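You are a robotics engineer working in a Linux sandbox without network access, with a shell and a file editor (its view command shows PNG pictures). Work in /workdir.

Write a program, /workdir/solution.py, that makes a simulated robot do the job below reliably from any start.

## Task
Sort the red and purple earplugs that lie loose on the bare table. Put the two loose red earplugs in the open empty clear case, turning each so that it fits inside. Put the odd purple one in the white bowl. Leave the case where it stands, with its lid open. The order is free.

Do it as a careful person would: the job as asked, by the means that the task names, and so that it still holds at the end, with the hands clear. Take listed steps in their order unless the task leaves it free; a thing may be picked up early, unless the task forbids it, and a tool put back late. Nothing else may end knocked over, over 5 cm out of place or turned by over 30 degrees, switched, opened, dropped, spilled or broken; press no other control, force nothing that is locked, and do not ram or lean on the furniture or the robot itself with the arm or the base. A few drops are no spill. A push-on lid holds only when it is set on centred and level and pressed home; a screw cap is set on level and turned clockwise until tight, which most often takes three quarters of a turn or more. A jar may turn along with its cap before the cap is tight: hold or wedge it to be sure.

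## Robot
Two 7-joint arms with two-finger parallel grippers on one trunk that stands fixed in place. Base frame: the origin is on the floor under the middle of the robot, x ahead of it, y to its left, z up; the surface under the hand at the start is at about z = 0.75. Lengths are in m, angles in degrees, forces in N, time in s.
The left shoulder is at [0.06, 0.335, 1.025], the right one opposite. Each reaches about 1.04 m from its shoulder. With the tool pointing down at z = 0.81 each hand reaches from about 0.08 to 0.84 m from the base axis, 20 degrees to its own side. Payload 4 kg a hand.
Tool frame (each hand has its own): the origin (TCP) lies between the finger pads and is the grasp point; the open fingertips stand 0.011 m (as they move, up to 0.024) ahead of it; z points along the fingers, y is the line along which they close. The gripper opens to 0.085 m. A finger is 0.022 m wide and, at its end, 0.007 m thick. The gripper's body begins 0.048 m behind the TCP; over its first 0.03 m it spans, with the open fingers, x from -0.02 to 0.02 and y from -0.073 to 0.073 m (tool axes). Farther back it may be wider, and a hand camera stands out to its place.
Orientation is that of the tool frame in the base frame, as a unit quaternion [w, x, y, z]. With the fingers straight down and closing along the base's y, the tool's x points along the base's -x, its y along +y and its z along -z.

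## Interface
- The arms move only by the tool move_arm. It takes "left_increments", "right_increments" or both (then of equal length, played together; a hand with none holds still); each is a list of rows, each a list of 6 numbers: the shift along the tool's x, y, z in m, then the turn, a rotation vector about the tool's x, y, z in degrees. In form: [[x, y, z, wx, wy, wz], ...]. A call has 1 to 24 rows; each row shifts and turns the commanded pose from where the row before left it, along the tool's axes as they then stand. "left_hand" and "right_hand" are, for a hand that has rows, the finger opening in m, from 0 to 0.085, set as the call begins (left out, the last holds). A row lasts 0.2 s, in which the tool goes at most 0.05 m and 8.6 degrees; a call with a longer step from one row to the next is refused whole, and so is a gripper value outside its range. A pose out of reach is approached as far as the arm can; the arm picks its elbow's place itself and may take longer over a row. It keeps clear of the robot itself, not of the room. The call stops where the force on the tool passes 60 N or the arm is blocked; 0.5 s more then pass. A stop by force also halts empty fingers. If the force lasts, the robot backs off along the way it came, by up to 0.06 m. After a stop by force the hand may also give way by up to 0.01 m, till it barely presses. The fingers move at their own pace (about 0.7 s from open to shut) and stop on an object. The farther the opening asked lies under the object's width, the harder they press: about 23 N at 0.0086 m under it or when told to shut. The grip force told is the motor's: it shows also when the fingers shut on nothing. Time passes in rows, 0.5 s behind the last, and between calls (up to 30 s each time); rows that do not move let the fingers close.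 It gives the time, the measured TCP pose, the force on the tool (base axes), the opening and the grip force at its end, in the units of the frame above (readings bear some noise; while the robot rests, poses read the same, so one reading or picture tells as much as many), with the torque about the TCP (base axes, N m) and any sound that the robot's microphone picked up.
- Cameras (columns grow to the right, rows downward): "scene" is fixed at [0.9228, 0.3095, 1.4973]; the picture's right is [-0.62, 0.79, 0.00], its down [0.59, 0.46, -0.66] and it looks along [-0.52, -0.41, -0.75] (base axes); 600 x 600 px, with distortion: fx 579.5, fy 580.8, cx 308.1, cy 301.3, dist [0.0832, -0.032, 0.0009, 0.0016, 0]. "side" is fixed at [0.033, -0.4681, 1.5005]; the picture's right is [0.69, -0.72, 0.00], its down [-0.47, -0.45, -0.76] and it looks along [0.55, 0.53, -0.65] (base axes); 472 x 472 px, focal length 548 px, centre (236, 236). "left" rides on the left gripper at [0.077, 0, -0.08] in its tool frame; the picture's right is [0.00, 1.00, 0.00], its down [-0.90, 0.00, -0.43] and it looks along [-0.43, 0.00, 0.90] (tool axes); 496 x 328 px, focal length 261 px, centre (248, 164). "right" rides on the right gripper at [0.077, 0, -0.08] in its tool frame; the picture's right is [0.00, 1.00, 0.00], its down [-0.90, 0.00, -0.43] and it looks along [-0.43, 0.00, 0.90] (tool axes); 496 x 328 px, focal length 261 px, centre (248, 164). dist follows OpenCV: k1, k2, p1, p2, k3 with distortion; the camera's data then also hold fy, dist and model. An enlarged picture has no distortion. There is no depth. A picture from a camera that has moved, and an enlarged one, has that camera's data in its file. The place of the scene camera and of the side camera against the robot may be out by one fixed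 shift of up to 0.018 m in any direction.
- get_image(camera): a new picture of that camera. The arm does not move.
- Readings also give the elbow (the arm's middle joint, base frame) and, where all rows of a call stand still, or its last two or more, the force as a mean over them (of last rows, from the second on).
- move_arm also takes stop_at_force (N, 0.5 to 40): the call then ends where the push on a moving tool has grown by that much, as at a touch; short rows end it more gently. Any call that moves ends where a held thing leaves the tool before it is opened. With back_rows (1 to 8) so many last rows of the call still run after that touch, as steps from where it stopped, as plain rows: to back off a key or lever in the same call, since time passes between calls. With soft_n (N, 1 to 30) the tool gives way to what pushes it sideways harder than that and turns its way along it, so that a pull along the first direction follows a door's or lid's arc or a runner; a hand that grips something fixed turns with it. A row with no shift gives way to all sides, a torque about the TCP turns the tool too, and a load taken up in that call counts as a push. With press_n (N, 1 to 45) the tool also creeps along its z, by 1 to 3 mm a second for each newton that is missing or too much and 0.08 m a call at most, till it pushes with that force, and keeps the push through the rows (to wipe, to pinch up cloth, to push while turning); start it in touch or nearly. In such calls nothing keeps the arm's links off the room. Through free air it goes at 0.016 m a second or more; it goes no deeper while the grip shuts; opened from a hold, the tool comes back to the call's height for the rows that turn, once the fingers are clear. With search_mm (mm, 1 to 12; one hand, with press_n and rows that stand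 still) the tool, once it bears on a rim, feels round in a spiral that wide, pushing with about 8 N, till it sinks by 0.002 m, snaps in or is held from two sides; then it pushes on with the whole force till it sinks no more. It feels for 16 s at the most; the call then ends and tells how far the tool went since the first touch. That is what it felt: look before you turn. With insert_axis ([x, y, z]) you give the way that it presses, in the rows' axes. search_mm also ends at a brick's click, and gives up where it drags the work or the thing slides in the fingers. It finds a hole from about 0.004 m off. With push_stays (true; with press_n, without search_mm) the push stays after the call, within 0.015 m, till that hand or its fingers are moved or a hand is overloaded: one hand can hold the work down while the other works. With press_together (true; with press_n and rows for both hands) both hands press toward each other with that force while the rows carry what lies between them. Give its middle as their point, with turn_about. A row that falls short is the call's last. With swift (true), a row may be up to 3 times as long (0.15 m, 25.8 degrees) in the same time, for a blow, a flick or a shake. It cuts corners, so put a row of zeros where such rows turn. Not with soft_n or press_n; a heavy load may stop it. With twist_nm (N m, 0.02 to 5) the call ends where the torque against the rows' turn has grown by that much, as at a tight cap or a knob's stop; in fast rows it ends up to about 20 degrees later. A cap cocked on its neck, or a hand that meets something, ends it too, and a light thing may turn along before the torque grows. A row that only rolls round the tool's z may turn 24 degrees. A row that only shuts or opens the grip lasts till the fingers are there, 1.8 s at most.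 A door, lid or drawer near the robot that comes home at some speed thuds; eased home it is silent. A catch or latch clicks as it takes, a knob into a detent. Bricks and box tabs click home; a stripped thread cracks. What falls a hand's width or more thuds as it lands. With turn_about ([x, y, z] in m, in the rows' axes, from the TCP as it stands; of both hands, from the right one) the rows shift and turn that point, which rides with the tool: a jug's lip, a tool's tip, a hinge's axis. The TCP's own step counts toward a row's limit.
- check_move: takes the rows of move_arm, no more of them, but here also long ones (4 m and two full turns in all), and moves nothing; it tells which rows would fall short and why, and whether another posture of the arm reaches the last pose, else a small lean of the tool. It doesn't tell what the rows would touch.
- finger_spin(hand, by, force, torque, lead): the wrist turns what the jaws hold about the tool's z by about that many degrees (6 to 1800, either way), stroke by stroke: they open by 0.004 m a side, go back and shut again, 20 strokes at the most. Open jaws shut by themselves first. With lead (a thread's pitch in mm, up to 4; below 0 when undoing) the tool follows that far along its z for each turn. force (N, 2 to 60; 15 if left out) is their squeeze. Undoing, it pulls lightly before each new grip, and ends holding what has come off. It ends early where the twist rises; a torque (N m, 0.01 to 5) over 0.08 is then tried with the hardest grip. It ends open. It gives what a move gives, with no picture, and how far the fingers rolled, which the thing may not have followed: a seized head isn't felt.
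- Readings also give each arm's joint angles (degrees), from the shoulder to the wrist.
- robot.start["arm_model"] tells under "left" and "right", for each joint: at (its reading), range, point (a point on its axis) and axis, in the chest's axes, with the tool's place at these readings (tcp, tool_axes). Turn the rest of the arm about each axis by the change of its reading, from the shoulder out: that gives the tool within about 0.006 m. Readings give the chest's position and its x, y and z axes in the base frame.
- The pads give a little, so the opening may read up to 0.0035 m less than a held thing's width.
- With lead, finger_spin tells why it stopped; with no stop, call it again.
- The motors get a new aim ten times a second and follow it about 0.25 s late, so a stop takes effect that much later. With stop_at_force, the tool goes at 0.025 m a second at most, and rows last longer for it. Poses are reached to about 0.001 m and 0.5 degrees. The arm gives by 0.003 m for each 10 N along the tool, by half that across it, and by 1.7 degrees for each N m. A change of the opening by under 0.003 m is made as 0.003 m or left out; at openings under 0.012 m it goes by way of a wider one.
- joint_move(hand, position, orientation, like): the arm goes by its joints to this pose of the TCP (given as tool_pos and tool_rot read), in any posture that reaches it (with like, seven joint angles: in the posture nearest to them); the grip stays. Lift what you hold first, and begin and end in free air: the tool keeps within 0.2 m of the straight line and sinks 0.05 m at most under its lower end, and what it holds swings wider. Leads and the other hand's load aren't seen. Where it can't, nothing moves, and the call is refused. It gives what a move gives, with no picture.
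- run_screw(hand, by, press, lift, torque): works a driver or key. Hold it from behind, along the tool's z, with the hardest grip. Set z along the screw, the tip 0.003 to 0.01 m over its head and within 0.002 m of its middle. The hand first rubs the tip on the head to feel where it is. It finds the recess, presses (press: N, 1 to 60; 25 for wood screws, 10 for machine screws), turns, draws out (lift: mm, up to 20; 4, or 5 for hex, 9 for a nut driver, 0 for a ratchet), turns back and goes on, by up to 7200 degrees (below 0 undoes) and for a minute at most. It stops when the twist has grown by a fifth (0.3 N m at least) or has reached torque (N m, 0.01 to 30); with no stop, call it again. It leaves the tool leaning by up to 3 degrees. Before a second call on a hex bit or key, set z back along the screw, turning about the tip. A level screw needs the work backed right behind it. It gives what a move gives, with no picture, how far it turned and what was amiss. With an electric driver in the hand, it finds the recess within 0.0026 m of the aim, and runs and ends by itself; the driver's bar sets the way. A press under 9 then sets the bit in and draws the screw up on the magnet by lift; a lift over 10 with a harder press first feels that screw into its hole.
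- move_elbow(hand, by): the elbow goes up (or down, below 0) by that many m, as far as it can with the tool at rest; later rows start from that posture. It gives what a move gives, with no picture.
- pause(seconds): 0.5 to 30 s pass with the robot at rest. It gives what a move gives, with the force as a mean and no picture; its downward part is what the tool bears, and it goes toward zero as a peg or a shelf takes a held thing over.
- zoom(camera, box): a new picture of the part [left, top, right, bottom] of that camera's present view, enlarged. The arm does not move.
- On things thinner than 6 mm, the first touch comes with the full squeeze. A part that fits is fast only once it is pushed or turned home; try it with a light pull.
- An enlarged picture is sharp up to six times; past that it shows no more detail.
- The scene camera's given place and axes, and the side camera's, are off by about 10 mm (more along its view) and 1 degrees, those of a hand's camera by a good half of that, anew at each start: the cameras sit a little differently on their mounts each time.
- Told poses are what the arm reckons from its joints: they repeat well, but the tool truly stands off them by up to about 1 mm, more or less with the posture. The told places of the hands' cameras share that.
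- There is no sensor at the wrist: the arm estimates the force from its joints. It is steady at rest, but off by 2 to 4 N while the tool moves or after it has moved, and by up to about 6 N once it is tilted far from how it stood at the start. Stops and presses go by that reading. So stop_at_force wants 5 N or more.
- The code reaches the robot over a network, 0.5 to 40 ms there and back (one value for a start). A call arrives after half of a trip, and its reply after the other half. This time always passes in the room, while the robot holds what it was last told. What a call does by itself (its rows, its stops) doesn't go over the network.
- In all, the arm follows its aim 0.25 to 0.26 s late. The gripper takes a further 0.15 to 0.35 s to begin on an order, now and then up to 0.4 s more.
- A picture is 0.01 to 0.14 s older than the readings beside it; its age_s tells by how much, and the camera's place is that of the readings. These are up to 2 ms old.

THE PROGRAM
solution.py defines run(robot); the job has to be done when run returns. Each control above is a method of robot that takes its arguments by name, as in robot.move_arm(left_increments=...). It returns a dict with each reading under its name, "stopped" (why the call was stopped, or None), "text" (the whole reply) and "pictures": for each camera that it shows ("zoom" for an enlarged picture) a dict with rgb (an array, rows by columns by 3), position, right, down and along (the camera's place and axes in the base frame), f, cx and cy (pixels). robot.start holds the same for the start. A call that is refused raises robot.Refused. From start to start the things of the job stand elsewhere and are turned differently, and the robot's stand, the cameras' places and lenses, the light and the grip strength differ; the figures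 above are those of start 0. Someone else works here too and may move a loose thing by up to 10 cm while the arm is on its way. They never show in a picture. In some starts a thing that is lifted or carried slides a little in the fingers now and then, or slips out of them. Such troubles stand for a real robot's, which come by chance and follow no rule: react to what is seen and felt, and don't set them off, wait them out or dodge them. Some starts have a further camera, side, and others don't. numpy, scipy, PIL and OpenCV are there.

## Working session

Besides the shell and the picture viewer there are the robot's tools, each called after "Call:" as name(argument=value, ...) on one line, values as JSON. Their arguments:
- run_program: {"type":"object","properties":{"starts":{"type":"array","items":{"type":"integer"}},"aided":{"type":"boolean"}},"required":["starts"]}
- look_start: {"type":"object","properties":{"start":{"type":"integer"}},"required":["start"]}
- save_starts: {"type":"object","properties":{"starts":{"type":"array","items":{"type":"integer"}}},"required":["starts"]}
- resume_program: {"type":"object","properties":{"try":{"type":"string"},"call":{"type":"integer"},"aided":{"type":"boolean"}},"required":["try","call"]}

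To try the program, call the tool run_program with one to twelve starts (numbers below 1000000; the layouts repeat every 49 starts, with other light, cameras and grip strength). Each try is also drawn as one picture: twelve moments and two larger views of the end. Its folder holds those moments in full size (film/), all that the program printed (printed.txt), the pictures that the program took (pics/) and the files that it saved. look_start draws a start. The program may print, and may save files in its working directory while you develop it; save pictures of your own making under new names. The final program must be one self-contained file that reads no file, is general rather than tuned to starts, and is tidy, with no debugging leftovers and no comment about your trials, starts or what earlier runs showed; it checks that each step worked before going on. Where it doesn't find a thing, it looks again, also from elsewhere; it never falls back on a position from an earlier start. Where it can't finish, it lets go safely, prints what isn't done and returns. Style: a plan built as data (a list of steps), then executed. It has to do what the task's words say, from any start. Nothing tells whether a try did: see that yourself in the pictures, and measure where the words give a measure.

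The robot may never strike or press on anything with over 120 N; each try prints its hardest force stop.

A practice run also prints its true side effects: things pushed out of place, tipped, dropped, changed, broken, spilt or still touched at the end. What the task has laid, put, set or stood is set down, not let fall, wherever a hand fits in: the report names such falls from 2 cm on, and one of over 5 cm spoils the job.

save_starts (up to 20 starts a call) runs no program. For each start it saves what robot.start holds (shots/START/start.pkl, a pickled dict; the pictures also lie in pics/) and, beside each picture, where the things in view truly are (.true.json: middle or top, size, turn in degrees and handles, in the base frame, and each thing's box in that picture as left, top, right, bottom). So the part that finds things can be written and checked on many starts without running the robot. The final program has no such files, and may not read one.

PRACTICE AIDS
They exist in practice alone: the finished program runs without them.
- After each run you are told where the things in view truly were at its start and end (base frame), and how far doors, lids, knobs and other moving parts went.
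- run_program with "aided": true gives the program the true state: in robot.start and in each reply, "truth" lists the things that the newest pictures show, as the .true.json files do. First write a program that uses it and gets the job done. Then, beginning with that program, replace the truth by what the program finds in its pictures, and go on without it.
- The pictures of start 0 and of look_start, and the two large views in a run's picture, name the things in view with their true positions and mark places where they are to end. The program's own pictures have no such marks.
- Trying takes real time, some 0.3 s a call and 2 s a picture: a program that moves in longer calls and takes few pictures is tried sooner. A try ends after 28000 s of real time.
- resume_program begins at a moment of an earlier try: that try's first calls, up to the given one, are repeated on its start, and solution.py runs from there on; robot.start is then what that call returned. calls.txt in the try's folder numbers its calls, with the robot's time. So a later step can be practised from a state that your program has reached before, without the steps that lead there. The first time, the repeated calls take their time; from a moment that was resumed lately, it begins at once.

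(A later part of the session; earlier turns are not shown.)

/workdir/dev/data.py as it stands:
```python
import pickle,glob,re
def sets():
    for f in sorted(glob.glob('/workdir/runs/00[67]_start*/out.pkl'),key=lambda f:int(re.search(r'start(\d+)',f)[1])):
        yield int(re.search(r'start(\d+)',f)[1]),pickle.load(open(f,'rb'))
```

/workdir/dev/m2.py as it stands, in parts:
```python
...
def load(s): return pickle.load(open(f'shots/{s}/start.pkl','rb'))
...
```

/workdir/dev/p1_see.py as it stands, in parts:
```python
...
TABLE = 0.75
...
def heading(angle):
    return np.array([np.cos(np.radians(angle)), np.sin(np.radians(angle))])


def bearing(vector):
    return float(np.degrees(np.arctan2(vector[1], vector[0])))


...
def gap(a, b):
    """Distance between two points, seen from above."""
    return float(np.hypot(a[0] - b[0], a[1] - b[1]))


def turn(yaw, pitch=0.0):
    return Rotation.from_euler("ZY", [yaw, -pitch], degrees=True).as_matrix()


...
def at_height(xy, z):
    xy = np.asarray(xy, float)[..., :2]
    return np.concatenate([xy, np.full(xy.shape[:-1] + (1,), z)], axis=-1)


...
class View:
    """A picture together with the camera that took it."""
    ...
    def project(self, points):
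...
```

View /workdir/dev/a.png

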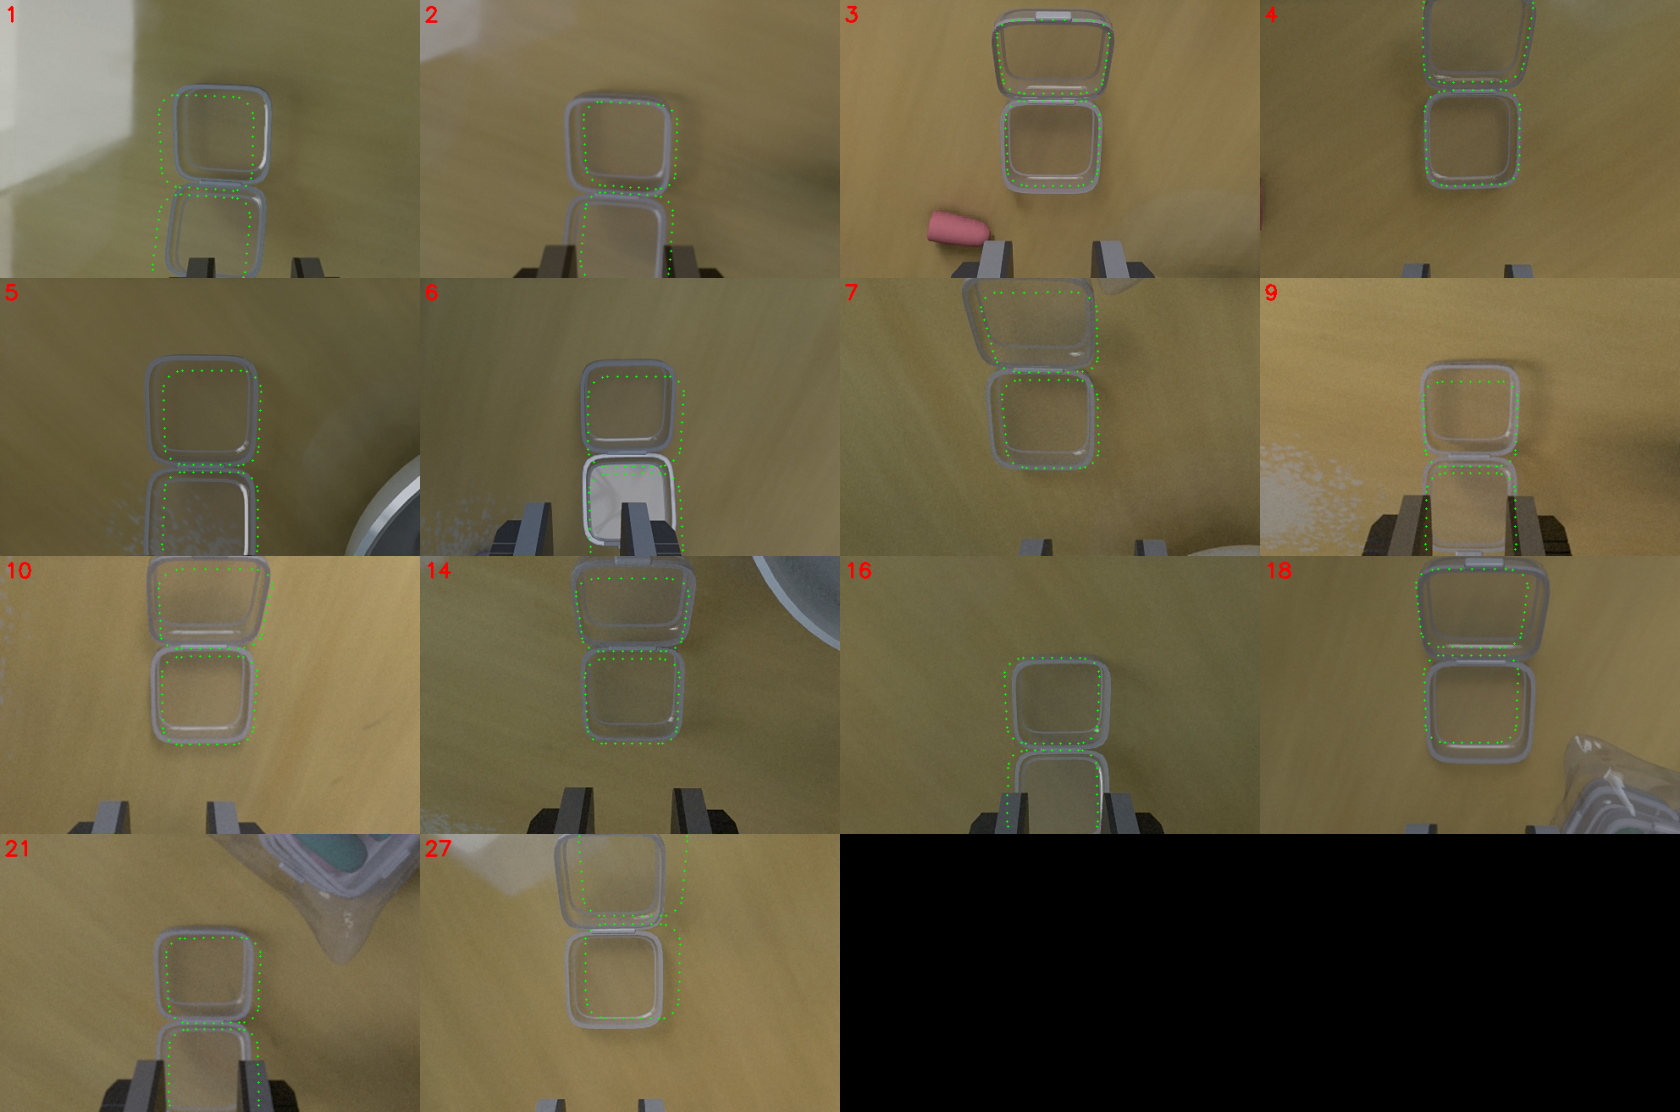

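```bash
cd /workdir && cat > dev/t4.py <<'E'
import json,glob
for s in range(30):
    T={}
    for f in glob.glob(f'shots/{s}/pics/*scene*.true.json'):
        d=json.load(open(f)); d=d if isinstance(d,list) else d.get('things',d)
        if s==0: print([t for t in d if t['name']in('spare case','bowl')])
        o=f'{s:2d} '
        for t in d:
            if t['name'] in('spare case','bowl') or (t['name']=='earplug' and t['centre'][2]<0.7575):
                o+=f"{t['name'][:5]} {[round(x*1000,1) for x in t['size']]} z{t['centre'][2]} "
        print(o)
E
python3 dev/t4.py
```

```text
[{'name': 'spare case', 'centre': [0.52, 0.042, 0.755], 'size': [0.035, 0.035, 0.01], 'yaw': 85.0, 'tilt': 0, 'foot_top_z': [0.75, 0.761], 'box': [311, 373, 340, 399]}, {'name': 'bowl', 'centre': [0.534, -0.295, 0.773], 'size': [0.12, 0.117, 0.046], 'yaw': 109.0, 'tilt': 0, 'foot_top_z': [0.75, 0.796], 'box': [126, 252, 197, 310]}]
 0 earpl [24.0, 11.0, 11.0] z0.755 spare [35.0, 35.0, 10.0] z0.755 earpl [24.0, 11.0, 11.0] z0.755 earpl [24.0, 11.0, 11.0] z0.755 bowl [120.0, 117.0, 46.0] z0.773 
 1 earpl [24.0, 11.0, 11.0] z0.755 spare [35.0, 35.0, 10.0] z0.755 earpl [24.0, 11.0, 11.0] z0.755 earpl [24.0, 11.0, 11.0] z0.755 bowl [120.0, 117.0, 46.0] z0.773 
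 2 earpl [24.0, 11.0, 11.0] z0.755 spare [35.0, 35.0, 10.0] z0.755 earpl [24.0, 11.0, 11.0] z0.755 earpl [24.0, 11.0, 11.0] z0.755 bowl [120.0, 117.0, 46.0] z0.773 
 3 earpl [24.0, 11.0, 11.0] z0.755 spare [35.0, 35.0, 10.0] z0.755 earpl [24.0, 11.0, 11.0] z0.755 earpl [24.0, 11.0, 11.0] z0.755 bowl [120.0, 117.0, 46.0] z0.773 
 4 earpl [24.0, 11.0, 11.0] z0.755 spare [35.0, 35.0, 10.0] z0.755 earpl [24.0, 11.0, 11.0] z0.755 earpl [24.0, 11.0, 11.0] z0.755 bowl [120.0, 117.0, 46.0] z0.773 
 5 earpl [24.0, 11.0, 11.0] z0.755 spare [35.0, 35.0, 10.0] z0.755 earpl [24.0, 11.0, 11.0] z0.755 earpl [24.0, 11.0, 11.0] z0.755 bowl [120.0, 117.0, 46.0] z0.773 
 6 earpl [24.0, 11.0, 11.0] z0.755 spare [35.0, 35.0, 10.0] z0.755 earpl [24.0, 11.0, 11.0] z0.755 earpl [24.0, 11.0, 11.0] z0.755 bowl [120.0, 117.0, 46.0] z0.773 
 7 earpl [24.0, 11.0, 11.0] z0.755 spare [35.0, 35.0, 10.0] z0.755 earpl [24.0, 11.0, 11.0] z0.755 earpl [24.0, 11.0, 11.0] z0.755 bowl [120.0, 117.0, 46.0] z0.773 
 8 earpl [24.0, 11.0, 11.0] z0.755 spare [35.0, 35.0, 10.0] z0.755 earpl [24.0, 11.0, 11.0] z0.755 earpl [24.0, 11.0, 11.0] z0.755 bowl [120.0, 117.0, 46.0] z0.773 
 9 earpl [24.0, 11.0, 11.0] z0.755 spare [35.0, 35.0, 10.0] z0.755 earpl [24.0, 11.0, 11.0] z0.755 earpl [24.0, 11.0, 11.0] z0.755 bowl [120.0, 117.0, 46.0] z0.773 
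10 earpl [24.0, 11.0, 11.0] z0.755 spare [35.0, 35.0, 10.0] z0.755 earpl [24.0, 11.0, 11.0] z0.755 earpl [24.0, 11.0, 11.0] z0.755 bowl [120.0, 117.0, 46.0] z0.773 
11 earpl [24.0, 11.0, 11.0] z0.755 spare [35.0, 35.0, 10.0] z0.755 earpl [24.0, 11.0, 11.0] z0.755 earpl [24.0, 11.0, 11.0] z0.755 bowl [120.0, 117.0, 46.0] z0.773 
12 earpl [24.0, 11.0, 11.0] z0.755 spare [35.0, 35.0, 10.0] z0.755 earpl [24.0, 11.0, 11.0] z0.755 earpl [24.0, 11.0, 11.0] z0.755 bowl [120.0, 117.0, 46.0] z0.773 
13 earpl [24.0, 11.0, 11.0] z0.755 spare [35.0, 35.0, 10.0] z0.755 earpl [24.0, 11.0, 11.0] z0.755 earpl [24.0, 11.0, 11.0] z0.755 bowl [120.0, 117.0, 46.0] z0.773 
14 earpl [24.0, 11.0, 11.0] z0.755 spare [35.0, 35.0, 10.0] z0.755 earpl [24.0, 11.0, 11.0] z0.755 earpl [24.0, 11.0, 11.0] z0.755 bowl [120.0, 117.0, 46.0] z0.773 
15 earpl [24.0, 11.0, 11.0] z0.755 spare [35.0, 35.0, 10.0] z0.755 earpl [24.0, 11.0, 11.0] z0.755 earpl [24.0, 11.0, 11.0] z0.755 bowl [120.0, 117.0, 46.0] z0.773 
16 earpl [24.0, 11.0, 11.0] z0.755 spare [35.0, 35.0, 10.0] z0.755 earpl [24.0, 11.0, 11.0] z0.755 earpl [24.0, 11.0, 11.0] z0.755 bowl [120.0, 117.0, 46.0] z0.773 
17 earpl [24.0, 11.0, 11.0] z0.755 spare [35.0, 35.0, 10.0] z0.755 earpl [24.0, 11.0, 11.0] z0.755 earpl [24.0, 11.0, 11.0] z0.755 bowl [120.0, 117.0, 46.0] z0.773 
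18 earpl [24.0, 11.0, 11.0] z0.755 spare [35.0, 35.0, 10.0] z0.755 earpl [24.0, 11.0, 11.0] z0.755 earpl [24.0, 11.0, 11.0] z0.755 bowl [120.0, 117.0, 46.0] z0.773 
19 earpl [24.0, 11.0, 11.0] z0.755 spare [35.0, 35.0, 10.0] z0.755 earpl [24.0, 11.0, 11.0] z0.755 earpl [24.0, 11.0, 11.0] z0.755 bowl [120.0, 117.0, 46.0] z0.773 
20 earpl [24.0, 11.0, 11.0] z0.755 spare [35.0, 35.0, 10.0] z0.755 earpl [24.0, 11.0, 11.0] z0.755 earpl [24.0, 11.0, 11.0] z0.755 bowl [120.0, 117.0, 46.0] z0.773 
21 earpl [24.0, 11.0, 11.0] z0.755 spare [35.0, 35.0, 10.0] z0.755 earpl [24.0, 11.0, 11.0] z0.755 earpl [24.0, 11.0, 11.0] z0.755 bowl [120.0, 117.0, 46.0] z0.773 
22 earpl [24.0, 11.0, 11.0] z0.755 spare [35.0, 35.0, 10.0] z0.755 earpl [24.0, 11.0, 11.0] z0.755 earpl [24.0, 11.0, 11.0] z0.755 bowl [120.0, 117.0, 46.0] z0.773 
23 earpl [24.0, 11.0, 11.0] z0.755 spare [35.0, 35.0, 10.0] z0.755 earpl [24.0, 11.0, 11.0] z0.755 earpl [24.0, 11.0, 11.0] z0.755 bowl [120.0, 117.0, 46.0] z0.773 
24 earpl [24.0, 11.0, 11.0] z0.755 spare [35.0, 35.0, 10.0] z0.755 earpl [24.0, 11.0, 11.0] z0.755 earpl [24.0, 11.0, 11.0] z0.755 bowl [120.0, 117.0, 46.0] z0.773 
25 earpl [24.0, 11.0, 11.0] z0.755 spare [35.0, 35.0, 10.0] z0.755 earpl [24.0, 11.0, 11.0] z0.755 earpl [24.0, 11.0, 11.0] z0.755 bowl [120.0, 117.0, 46.0] z0.773 
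26 earpl [24.0, 11.0, 11.0] z0.755 spare [35.0, 35.0, 10.0] z0.755 earpl [24.0, 11.0, 11.0] z0.755 earpl [24.0, 11.0, 11.0] z0.755 bowl [120.0, 117.0, 46.0] z0.773 
27 earpl [24.0, 11.0, 11.0] z0.755 spare [35.0, 35.0, 10.0] z0.755 earpl [24.0, 11.0, 11.0] z0.755 earpl [24.0, 11.0, 11.0] z0.755 bowl [120.0, 117.0, 46.0] z0.773 
28 earpl [24.0, 11.0, 11.0] z0.755 spare [35.0, 35.0, 10.0] z0.755 earpl [24.0, 11.0, 11.0] z0.755 earpl [24.0, 11.0, 11.0] z0.755 bowl [120.0, 117.0, 46.0] z0.773 
29 earpl [24.0, 11.0, 11.0] z0.755 spare [35.0, 35.0, 10.0] z0.755 earpl [24.0, 11.0, 11.0] z0.755 earpl [24.0, 11.0, 11.0] z0.755 bowl [120.0, 117.0, 46.0] z0.773 
```

```bash
cd /workdir && cat > dev/t5.py <<'E'
import json,glob,pickle,numpy as np
from scipy.spatial.transform import Rotation as Rot
np.set_printoptions(suppress=True,precision=4,linewidth=200)
for s in range(30):
    st=pickle.load(open(f'shots/{s}/start.pkl','rb'))
    if s==0: print([k for k in st]); print(st['arm_model']['left'])
    T={}
    for f in glob.glob(f'shots/{s}/pics/*.true.json'):
        d=json.load(open(f)); d=d if isinstance(d,list) else d.get('things',d)
        for t in d: T[(t['name'],tuple(t['centre']))]=t
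    jar=[np.array(k[1]) for k in T if k[0]=='knobbed jar']; bowl=[np.array(k[1]) for k in T if k[0]=='bowl'][0]
    pl=[np.array(k[1]) for k in T if k[0]=='earplug' and k[1][2]<0.7565]
    c=st['pictures']['left']; q=st['left_tool_rot']; R=Rot.from_quat([*q[1:],q[0]]).as_matrix()
    print(s,R.T@(np.array(c['position'])-st['left_tool_pos']),R.T@c['along'],round(c['f'],1),c['cx'],c['cy'],c.get('dist'),st['chest position'], 'jar-bowl',[round(np.linalg.norm((j-bowl)[:2]),3) for j in jar],'jar-plug',[round(min(np.linalg.norm((j-p)[:2]) for p in pl),3) for j in jar])
E
python3 dev/t5.py
```

```text
['stopped', 'text', 'time', 'left_tool_pos', 'left_tool_rot', 'left_wrist_force', 'left_torque', 'left_gripper_width', 'left_grip_force', 'left_joint angles', 'left_elbow', 'right_tool_pos', 'right_tool_rot', 'right_wrist_force', 'right_torque', 'right_gripper_width', 'right_grip_force', 'right_joint angles', 'right_elbow', 'chest position', 'chest axes', 'pictures', 'arm_model']
{'at': [-4.42, 23.72, -30.16, 79.42, 11.81, 80.02, 154.32], 'range': [[-175.0, 175.0], [-126.0, 126.0], [-175.0, 175.0], [2.0, 145.0], [-175.0, 175.0], [-117.0, 117.0], [-175.0, 175.0]], 'point': [[0.06, 0.33, -0.1284], [0.0596, 0.3354, 0.0], [0.1435, 0.3482, 0.1926], [0.2254, 0.3491, 0.3865], [0.4079, 0.2544, 0.3516], [0.5018, 0.2091, 0.3331], [0.5016, 0.2089, 0.1657]], 'axis': [[0.0, 0.0, -1.0], [-0.0771, 0.997, 0.0], [0.4011, 0.031, 0.9155], [0.3919, 0.8976, -0.2021], [0.8876, -0.4266, -0.1738], [0.4331, 0.9013, -0.0005], [-0.0007, -0.0002, -1.0]], 'slides': [False, False, False, False, False, False, False], 'tcp': [0.5015, 0.2088, 0.0236], 'tool_axes': [[-1.0, -0.0002, 0.0007], [-0.0002, 1.0, -0.0002], [-0.0007, -0.0002, -1.0]]}
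0 [ 0.0771 -0.0006 -0.0801] [-0.4301 -0.0006  0.9028] 260.7 248.0 164.0 None [-0.0003, -0.0001, 1.0248] jar-bowl [np.float64(0.182)] jar-plug [np.float64(0.299)]
1 [ 0.0774 -0.0003 -0.0802] [-0.4291  0.0005  0.9033] 260.7 248.0 164.0 None [0.0002, -0.0, 1.0247] jar-bowl [] jar-plug []
2 [ 0.0767 -0.0001 -0.0801] [-0.4302 -0.0007  0.9027] 260.7 248.0 164.0 None [-0.0002, 0.0001, 1.0248] jar-bowl [] jar-plug []
3 [ 0.0777  0.     -0.0803] [-0.4302 -0.0004  0.9027] 260.7 248.0 164.0 None [-0.0001, -0.0001, 1.0248] jar-bowl [np.float64(0.208)] jar-plug [np.float64(0.309)]
4 [ 0.0767 -0.001  -0.0803] [-0.4303 -0.0009  0.9028] 260.7 248.0 164.0 None [-0.0001, -0.0, 1.0247] jar-bowl [] jar-plug []
5 [ 0.0769  0.001  -0.0798] [-0.4307 -0.0019  0.9025] 260.7 248.0 164.0 None [0.0, -0.0001, 1.025] jar-bowl [] jar-plug []
6 [ 0.0765  0.0007 -0.0802] [-0.4289 -0.0003  0.9034] 260.7 248.0 164.0 None [-0.0002, -0.0001, 1.0248] jar-bowl [] jar-plug []
7 [ 0.0766  0.0009 -0.0802] [-0.431  -0.0001  0.9024] 260.7 248.0 164.0 None [0.0, 0.0002, 1.0249] jar-bowl [] jar-plug []
8 [ 0.0763  0.0002 -0.0801] [-0.4307  0.      0.9025] 260.7 248.0 164.0 None [-0.0, -0.0, 1.0248] jar-bowl [] jar-plug []
9 [ 0.077  -0.0006 -0.0803] [-0.4299 -0.0006  0.9028] 260.7 248.0 164.0 None [-0.0, 0.0001, 1.0249] jar-bowl [] jar-plug []
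10 [ 0.0765 -0.0005 -0.0802] [-0.431  -0.0006  0.9024] 260.7 248.0 164.0 None [-0.0, 0.0, 1.0248] jar-bowl [np.float64(0.535)] jar-plug [np.float64(0.344)]
11 [ 0.0765 -0.0007 -0.0802] [-0.4301 -0.0005  0.9028] 260.7 248.0 164.0 None [-0.0002, -0.0001, 1.0248] jar-bowl [] jar-plug []
12 [ 0.0773  0.0004 -0.0803] [-0.4306 -0.0011  0.9026] 260.7 248.0 164.0 None [0.0, 0.0001, 1.0247] jar-bowl [] jar-plug []
13 [ 0.0764  0.0002 -0.0798] [-0.4305 -0.0008  0.9026] 260.7 248.0 164.0 None [-0.0, -0.0, 1.0247] jar-bowl [] jar-plug []
14 [ 0.0764 -0.0002 -0.0799] [-0.4301  0.0009  0.9028] 260.7 248.0 164.0 None [0.0, 0.0, 1.0249] jar-bowl [] jar-plug []
15 [ 0.0763  0.0004 -0.08  ] [-0.4279 -0.0013  0.9039] 260.7 248.0 164.0 None [-0.0001, -0.0001, 1.0248] jar-bowl [] jar-plug []
16 [ 0.0766  0.0006 -0.0803] [-0.4295  0.0015  0.9031] 260.7 248.0 164.0 None [-0.0001, 0.0, 1.0248] jar-bowl [np.float64(0.192)] jar-plug [np.float64(0.346)]
17 [ 0.0766 -0.0006 -0.0801] [-0.43    0.0014  0.9029] 260.7 248.0 164.0 None [0.0002, -0.0001, 1.0248] jar-bowl [] jar-plug []
18 [ 0.0775  0.0008 -0.0801] [-0.4298 -0.0019  0.9029] 260.7 248.0 164.0 None [-0.0001, -0.0, 1.0248] jar-bowl [] jar-plug []
19 [ 0.076   0.0005 -0.0802] [-0.4292  0.0003  0.9031] 260.7 248.0 164.0 None [-0.0002, 0.0002, 1.0247] jar-bowl [] jar-plug []
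20 [ 0.0773  0.0006 -0.0799] [-0.4308 -0.0022  0.9025] 260.7 248.0 164.0 None [0.0, 0.0002, 1.0248] jar-bowl [] jar-plug []
21 [ 0.0765  0.0009 -0.08  ] [-0.4322 -0.0013  0.9018] 260.7 248.0 164.0 None [0.0002, 0.0002, 1.0249] jar-bowl [] jar-plug []
22 [ 0.0775 -0.0003 -0.0802] [-0.429   0.0002  0.9033] 260.7 248.0 164.0 None [0.0001, -0.0001, 1.0249] jar-bowl [] jar-plug []
23 [ 0.0775  0.0006 -0.08  ] [-0.43   -0.0007  0.9029] 260.7 248.0 164.0 None [0.0001, -0.0001, 1.0249] jar-bowl [] jar-plug []
24 [ 0.0763  0.0003 -0.0801] [-0.4293  0.0001  0.9032] 260.7 248.0 164.0 None [0.0001, 0.0002, 1.0247] jar-bowl [np.float64(0.233)] jar-plug [np.float64(0.314)]
25 [ 0.0763  0.0008 -0.0803] [-0.43   -0.0001  0.9028] 260.7 248.0 164.0 None [-0.0002, -0.0001, 1.0247] jar-bowl [] jar-plug []
26 [ 0.0765  0.0004 -0.0802] [-0.4289  0.0022  0.9034] 260.7 248.0 164.0 None [0.0002, -0.0001, 1.0248] jar-bowl [] jar-plug []
27 [ 0.0776  0.001  -0.0799] [-0.4308  0.0006  0.9025] 260.7 248.0 164.0 None [0.0002, 0.0001, 1.0246] jar-bowl [] jar-plug []
28 [ 0.0772  0.0008 -0.08  ] [-0.4295  0.0013  0.9031] 260.7 248.0 164.0 None [-0.0, 0.0, 1.0246] jar-bowl [] jar-plug []
29 [ 0.0781  0.0012 -0.0799] [-0.4289 -0.001   0.9033] 260.7 248.0 164.0 None [-0.0001, -0.0, 1.0249] jar-bowl [] jar-plug []
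```

```bash
cd /workdir && cat > dev/t6.py <<'E'
import sys; sys.path.insert(0,'dev')
from data import *; from p1_see import *
np.set_printoptions(suppress=True,precision=1,linewidth=200)
for s,d in list(sets())[:4]:
    for v in d['views']:
        if 'hand' not in v: continue
        h=v['hand']; st=v['state']; c=v['pic']; q=st[h+'_tool_rot']; R=Rotation.from_quat([*q[1:],q[0]]).as_matrix()
        print(s,h,v['tag'],1000*R.T@(np.array(c['position'])-st[h+'_tool_pos']),1000*R.T@c['along'],1000*R.T@c['right'],c.get('age_s'))
E
python3 dev/t6.py | head -40
```

```text
1 left spare case_wide [ 76.6   0.7 -80. ] [-431.3   -0.8  902.2] [   1.3 1000.     1.4] 0.029
1 left spare case_zoom [ 76.6   0.6 -80.1] [-431.4   -0.6  902.2] [  1.4 999.9   1.3] 0.036
1 left spare case_close [ 77.2   0.8 -80.1] [-429.7    0.6  903. ] [   1.5 1000.     0. ] 0.046
1 left spare case_close [ 76.3   0.7 -79.7] [-431.1    0.3  902.4] [   1.9 1000.     0.5] 0.038
1 left earplug_wide [ 76.4   0.6 -79.8] [-430.8   -0.4  902.4] [   1.9 1000.     1.4] 0.025
1 left earplug_zoom [ 76.4   0.6 -79.8] [-430.8   -0.4  902.4] [   1.9 1000.     1.4] 0.042
1 left earplug_wide [ 76.3   0.6 -80. ] [-431.    -0.8  902.4] [   1.5 1000.     1.5] 0.044
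1 left earplug_zoom [ 76.3   0.6 -80. ] [-431.    -0.8  902.4] [   1.4 1000.     1.5] 0.018
1 right earplug_wide [ 76.2  -0.2 -79.8] [-431.1    1.4  902.4] [   2.1 1000.    -0.4] 0.028
1 right earplug_zoom [ 76.2  -0.1 -79.7] [-431.1    1.4  902.4] [   2.  1000.    -0.4] 0.044
1 right bowl_wide [ 76.4  -0.4 -80. ] [-430.6    1.1  902.6] [   2.2 1000.    -0.1] 0.052
2 left earplug_wide [ 77.4  -0.  -80. ] [-430.6    0.   902.6] [  -0.6 1000.    -0.3] 0.035
2 left earplug_zoom [ 77.4  -0.  -80.1] [-430.5    0.   902.6] [  -0.6 1000.    -0.4] 0.022
2 left earplug_wide [ 77.5   0.2 -80. ] [-429.9    1.3  902.9] [  -1.2 1000.    -2.1] 0.042
2 left earplug_zoom [ 77.5   0.2 -80. ] [-429.9    1.3  902.9] [  -1.2 1000.    -2.1] 0.028
2 right earplug_wide [ 76.9   0.6 -80.4] [-428.9    0.9  903.3] [  -0. 1000.   -1.] 0.041
2 right earplug_zoom [ 76.9   0.6 -80.4] [-428.9    0.9  903.3] [  -0. 1000.   -1.] 0.027
2 right spare case_wide [ 77.    0.7 -79.9] [-430.6    0.   902.5] [  -0.7 1000.    -0.4] 0.046
2 right spare case_zoom [ 77.    0.7 -79.9] [-430.5    0.   902.5] [  -0.6 1000.    -0.4] 0.032
2 right spare case_close [ 77.2  -0.2 -80. ] [-428.8   -1.   903.4] [   0.  1000.     1.3] 0.038
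2 right spare case_close [ 77.    0.5 -80. ] [-430.9    2.   902.4] [  -1.2 1000.    -2.7] 0.042
2 right bowl_wide [ 77.4   0.3 -79.9] [-430.9    2.4  902.4] [   0.  1000.    -2.6] 0.022
3 left earplug_wide [ 76.1   0.2 -80.1] [-430.6   -0.4  902.5] [   0.  1000.     0.5] 0.043
3 left earplug_zoom [ 76.2   0.1 -80.6] [-430.1   -0.3  902.7] [  -0.1 1000.     0.3] 0.017
3 left earplug_wide [ 76.   -0.2 -79.7] [-429.9   -0.2  902.9] [   0.6 1000.     0.5] 0.041
3 left earplug_zoom [ 76.   -0.2 -79.7] [-429.9   -0.2  902.9] [   0.6 1000.     0.5] 0.018
3 right earplug_wide [ 76.7  -0.5 -79.8] [-430.     0.1  902.7] [  -0.5 1000.    -0.5] 0.026
3 right earplug_zoom [ 76.7  -0.5 -79.8] [-429.9    0.   902.8] [  -0.5 1000.    -0.3] 0.023
3 right spare case_wide [ 76.6  -0.5 -80.1] [-429.6    0.1  903. ] [  -0.3 1000.    -0.3] 0.018
3 right spare case_zoom [ 76.6  -0.5 -80.1] [-429.5    0.1  903. ] [  -0.3 1000.    -0.3] 0.038
3 right spare case_close [ 76.9  -0.8 -80.2] [-429.7   -0.1  903. ] [  -0.3 1000.     0. ] 0.038
3 right spare case_close [ 76.2   0.2 -80. ] [-429.6   -1.3  903. ] [ -1.3 999.9   0.9] 0.029
3 right bowl_wide [ 76.5  -0.6 -80. ] [-430.3   -0.2  902.7] [  -0.1 1000.     0.2] 0.014
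4 left earplug_wide [ 77.2   0.8 -79.8] [-430.4    0.8  902.7] [  -1.1 1000.    -1.4] 0.09
4 left earplug_zoom [ 77.2   0.8 -79.6] [-430.4    0.8  902.7] [  -1.1 1000.    -1.4] 0.097
4 left earplug_wide [ 76.9   0.8 -80.1] [-428.6    0.9  903.6] [  -0.7 1000.    -1.4] 0.093
4 left earplug_zoom [ 76.9   0.8 -80.1] [-428.6    0.9  903.6] [  -0.7 1000.    -1.4] 0.09
4 left earplug_wide [ 76.8   0.6 -79.9] [-429.8    1.5  903. ] [   0.  1000.    -1.6] 0.1
4 left earplug_zoom [ 76.8   0.6 -79.9] [-429.8    1.5  903. ] [   0.  1000.    -1.6] 0.097
4 right spare case_wide [ 76.1   0.2 -80.5] [-428.7    2.1  903.4] [  -0.2 1000.1   -2.2] 0.119
```

```bash
cd /workdir && cat > dev/p2_hand.py <<'E'


# ---------------------------------------------------------------- moving

TIP_AHEAD = 0.0243  # of the TCP, at small openings
WRIST_BEHIND = 0.334  # the fingertips
ARM_SPAN = 0.722  # from shoulder to wrist, with the elbow still bent a little
TRAVEL_HEIGHT = TABLE + 0.065
PARK = (0.36, 0.48, 1.0)
PARK_POSTURE = [-20, 10, 0, 105, 0, 65, 20]


class Setback(Exception):
    """A step did not work out as it should."""


@dataclass
class Pose:
    """The point between the fingertips, the hand camera's bearing, and the fingers' lean from straight down."""
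    tip: np.ndarray
    yaw: float = 0.0
    lean: tuple = (0.0, 0.0)

    @classmethod
    def from_reading(cls, position, quaternion):
        axes = Rotation.from_quat(np.roll(quaternion, -1)).as_matrix()
        fingers = axes[:, 2]
        lean = np.degrees(np.arctan2(np.hypot(*fingers[:2]), -fingers[2])) * heading(bearing(fingers))
        upright = Rotation.from_rotvec([-lean[1], lean[0], 0.0], degrees=True).apply(axes[:, 0])
        return cls(position + TIP_AHEAD * fingers, bearing(upright), lean)

    @cached_property
    def axes(self):
        tilt = Rotation.from_rotvec([self.lean[1], -self.lean[0], 0.0], degrees=True).as_matrix()
        return tilt @ turn(self.yaw) * [1.0, -1.0, -1.0]

    @property
    def tcp(self):
        return self.tip - TIP_AHEAD * self.axes[:, 2]

    def world(self, local):
        return self.tip + np.asarray(local) @ self.axes.T

    def local(self, points):
        return (np.asarray(points) - self.tip) @ self.axes

    def at(self, tip):
        return Pose(np.asarray(tip, float), self.yaw, self.lean)

    def backed_off(self, distance):
        return self.at(self.world([0.0, 0.0, -distance]))

    def at_least(self, z):
        return self.at(at_height(self.tip, max(z, self.tip[2])))


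def rows_between(start, end, step):
    """Rows for move_arm that lead straight from one pose to another."""
    a, b = (np.array([*pose.tip, pose.yaw, *pose.lean]) for pose in (start, end))
    swing = np.linalg.norm((b - a)[3:])
    count = int(np.ceil(max(np.linalg.norm((b - a)[:3]) / step, swing / 6.0, 1.0)))
    poses = [Pose(values[:3], values[3], values[4:]) for values in np.linspace(a, b, count + 1)]
    return [[*(p.axes.T @ (q.tcp - p.tcp)).tolist(),
             *Rotation.from_matrix(p.axes.T @ q.axes).as_rotvec(degrees=True).tolist()]
            for p, q in zip(poses, poses[1:])]


class Hand:
    """One arm with its gripper and its camera."""

    def __init__(self, robot, name):
        self.robot, self.name = robot, name
        self.side = 1.0 if name == "left" else -1.0
        self.reading = robot.start
        self.shoulder = np.array(robot.start["chest position"]) + [0.06, 0.333 * self.side, 0.0]
        self.parked = False
        self.mount = None  # how the camera really sits, once that is known

    @property
    def pose(self):
        return Pose.from_reading(self.reading[f"{self.name}_tool_pos"], self.reading[f"{self.name}_tool_rot"])

    @property
    def opening(self):
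        return self.reading[f"{self.name}_gripper_width"]

    def reaches(self, pose):
        return np.linalg.norm(pose.world([0.0, 0.0, -WRIST_BEHIND]) - self.shoulder) < ARM_SPAN

    def aimed_at(self, point, offset, yaw=0.0):
        """The most upright pose in reach that has the point at this offset from the fingertips."""
        outward = heading(bearing(point - self.shoulder))
        for lean in range(0, 50):
            pose = Pose(point, yaw, lean * outward)
            pose = pose.at(pose.world(-np.asarray(offset)))
            if self.reaches(pose):
                break
        return pose

    def play(self, rows, **options):
        """Run the rows; False if they were stopped."""
        for first in range(0, len(rows), 24):
            self.reading = self.robot.move_arm(**{f"{self.name}_increments": rows[first:first + 24]}, **options)
            if self.reading["stopped"]:
                return False
        return True

    def move(self, *poses, step=0.04, tolerance=0.004):
        """Go through these poses and settle on the last one."""
        self.parked = False
        for _ in range(3):
            legs = zip((self.pose, *poses), poses)
            if not self.play([row for leg in legs for row in rows_between(*leg, step)] + [[0.0] * 6]):
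                raise Setback(f"the {self.name} hand was stopped: {self.reading['stopped']}")
            poses = poses[-1:]
            miss = np.linalg.norm(self.pose.tip - poses[0].tip)
            if miss < tolerance:
                return
        if miss > tolerance + 0.002:
            raise Setback(f"the {self.name} hand fell {1000 * miss:.0f} mm short")

    def travel(self, goal, height=TRAVEL_HEIGHT, **options):
        """Go up, across and down to the goal."""
        height = max(height, min(self.pose.tip[2], goal.tip[2]))
        if self.parked:
            height = self.pose.tip[2]
        self.move(self.pose.at_least(height), goal.at_least(height), goal, **options)

    def grip(self, opening):
        self.play([[0.0] * 6] * 2, **{f"{self.name}_hand": opening})

    def park(self):
        x, y, z = PARK
        self.reading = self.robot.joint_move(hand=self.name, position=[x, y * self.side, z],
                                             orientation=[0.0, 1.0, 0.0, 0.0], like=PARK_POSTURE)
        self.parked = True

    def look(self):
        return View(self.robot.get_image(camera=self.name)["pictures"][self.name])
E
cat > dev/collect2.py <<'E'

import pickle
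def run(robot):
    hands=[Hand(robot,n) for n in('left','right')]
    for h in hands: h.park(); h.grip(0.024)
    T=robot.start['truth']; out=[]
    plugs=[t for t in T if t['name']=='earplug' and t['centre'][2]<0.7565]
    for h in hands:
        t=min(plugs,key=lambda t:gap(t['centre'],h.shoulder)); P=np.array(t['centre'])
        for yaw,off in ((0,(0.03,0,0.2)),(0,(0,0,0.06)),(75,(0,0,0.06)),(75,(0.06,0.05,0.07)),(0,(0.0,0.08,0.08)),(0,(0.0,-0.08,0.08)),(0,(0.09,0,0.06)),(-75,(0.06,-0.05,0.07)),(-75,(0,0,0.06)),(-30,(0,0,0.13)),(30,(0,0,0.035))):
            g=h.aimed_at(P,off,yaw)
            if h.parked: h.travel(g)
            else: h.move(g)
            p=h.pose
            c=dict(position=p.tcp+p.axes@[0.077,0,-0.08],right=p.axes@[0,1,0],down=p.axes@[-0.9028,0,-0.43],along=p.axes@[-0.43,0,0.9028],f=260.7,cx=248,cy=164)
            u=View(c).project(P); w,hh=166,110
            x=int(np.clip(u[0]-w/2,0,496-w)); y=int(np.clip(u[1]-hh/2,0,328-hh))
            r=robot.zoom(camera=h.name,box=[x,y,x+w,y+hh])
            out.append(dict(hand=h.name,thing=t,pic=r['pictures']['zoom'],goal=(g.tip,g.yaw,g.lean),state={k:v for k,v in h.reading.items() if k not in('pictures','truth','text')},truth=r.get('truth')))
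        h.move(h.pose.at_least(1.0)); h.park()
    pickle.dump(out,open('cal.pkl','wb'))
E
cat dev/p1_see.py dev/p2_hand.py dev/collect2.py > solution.py
```

```text
(no output)
```

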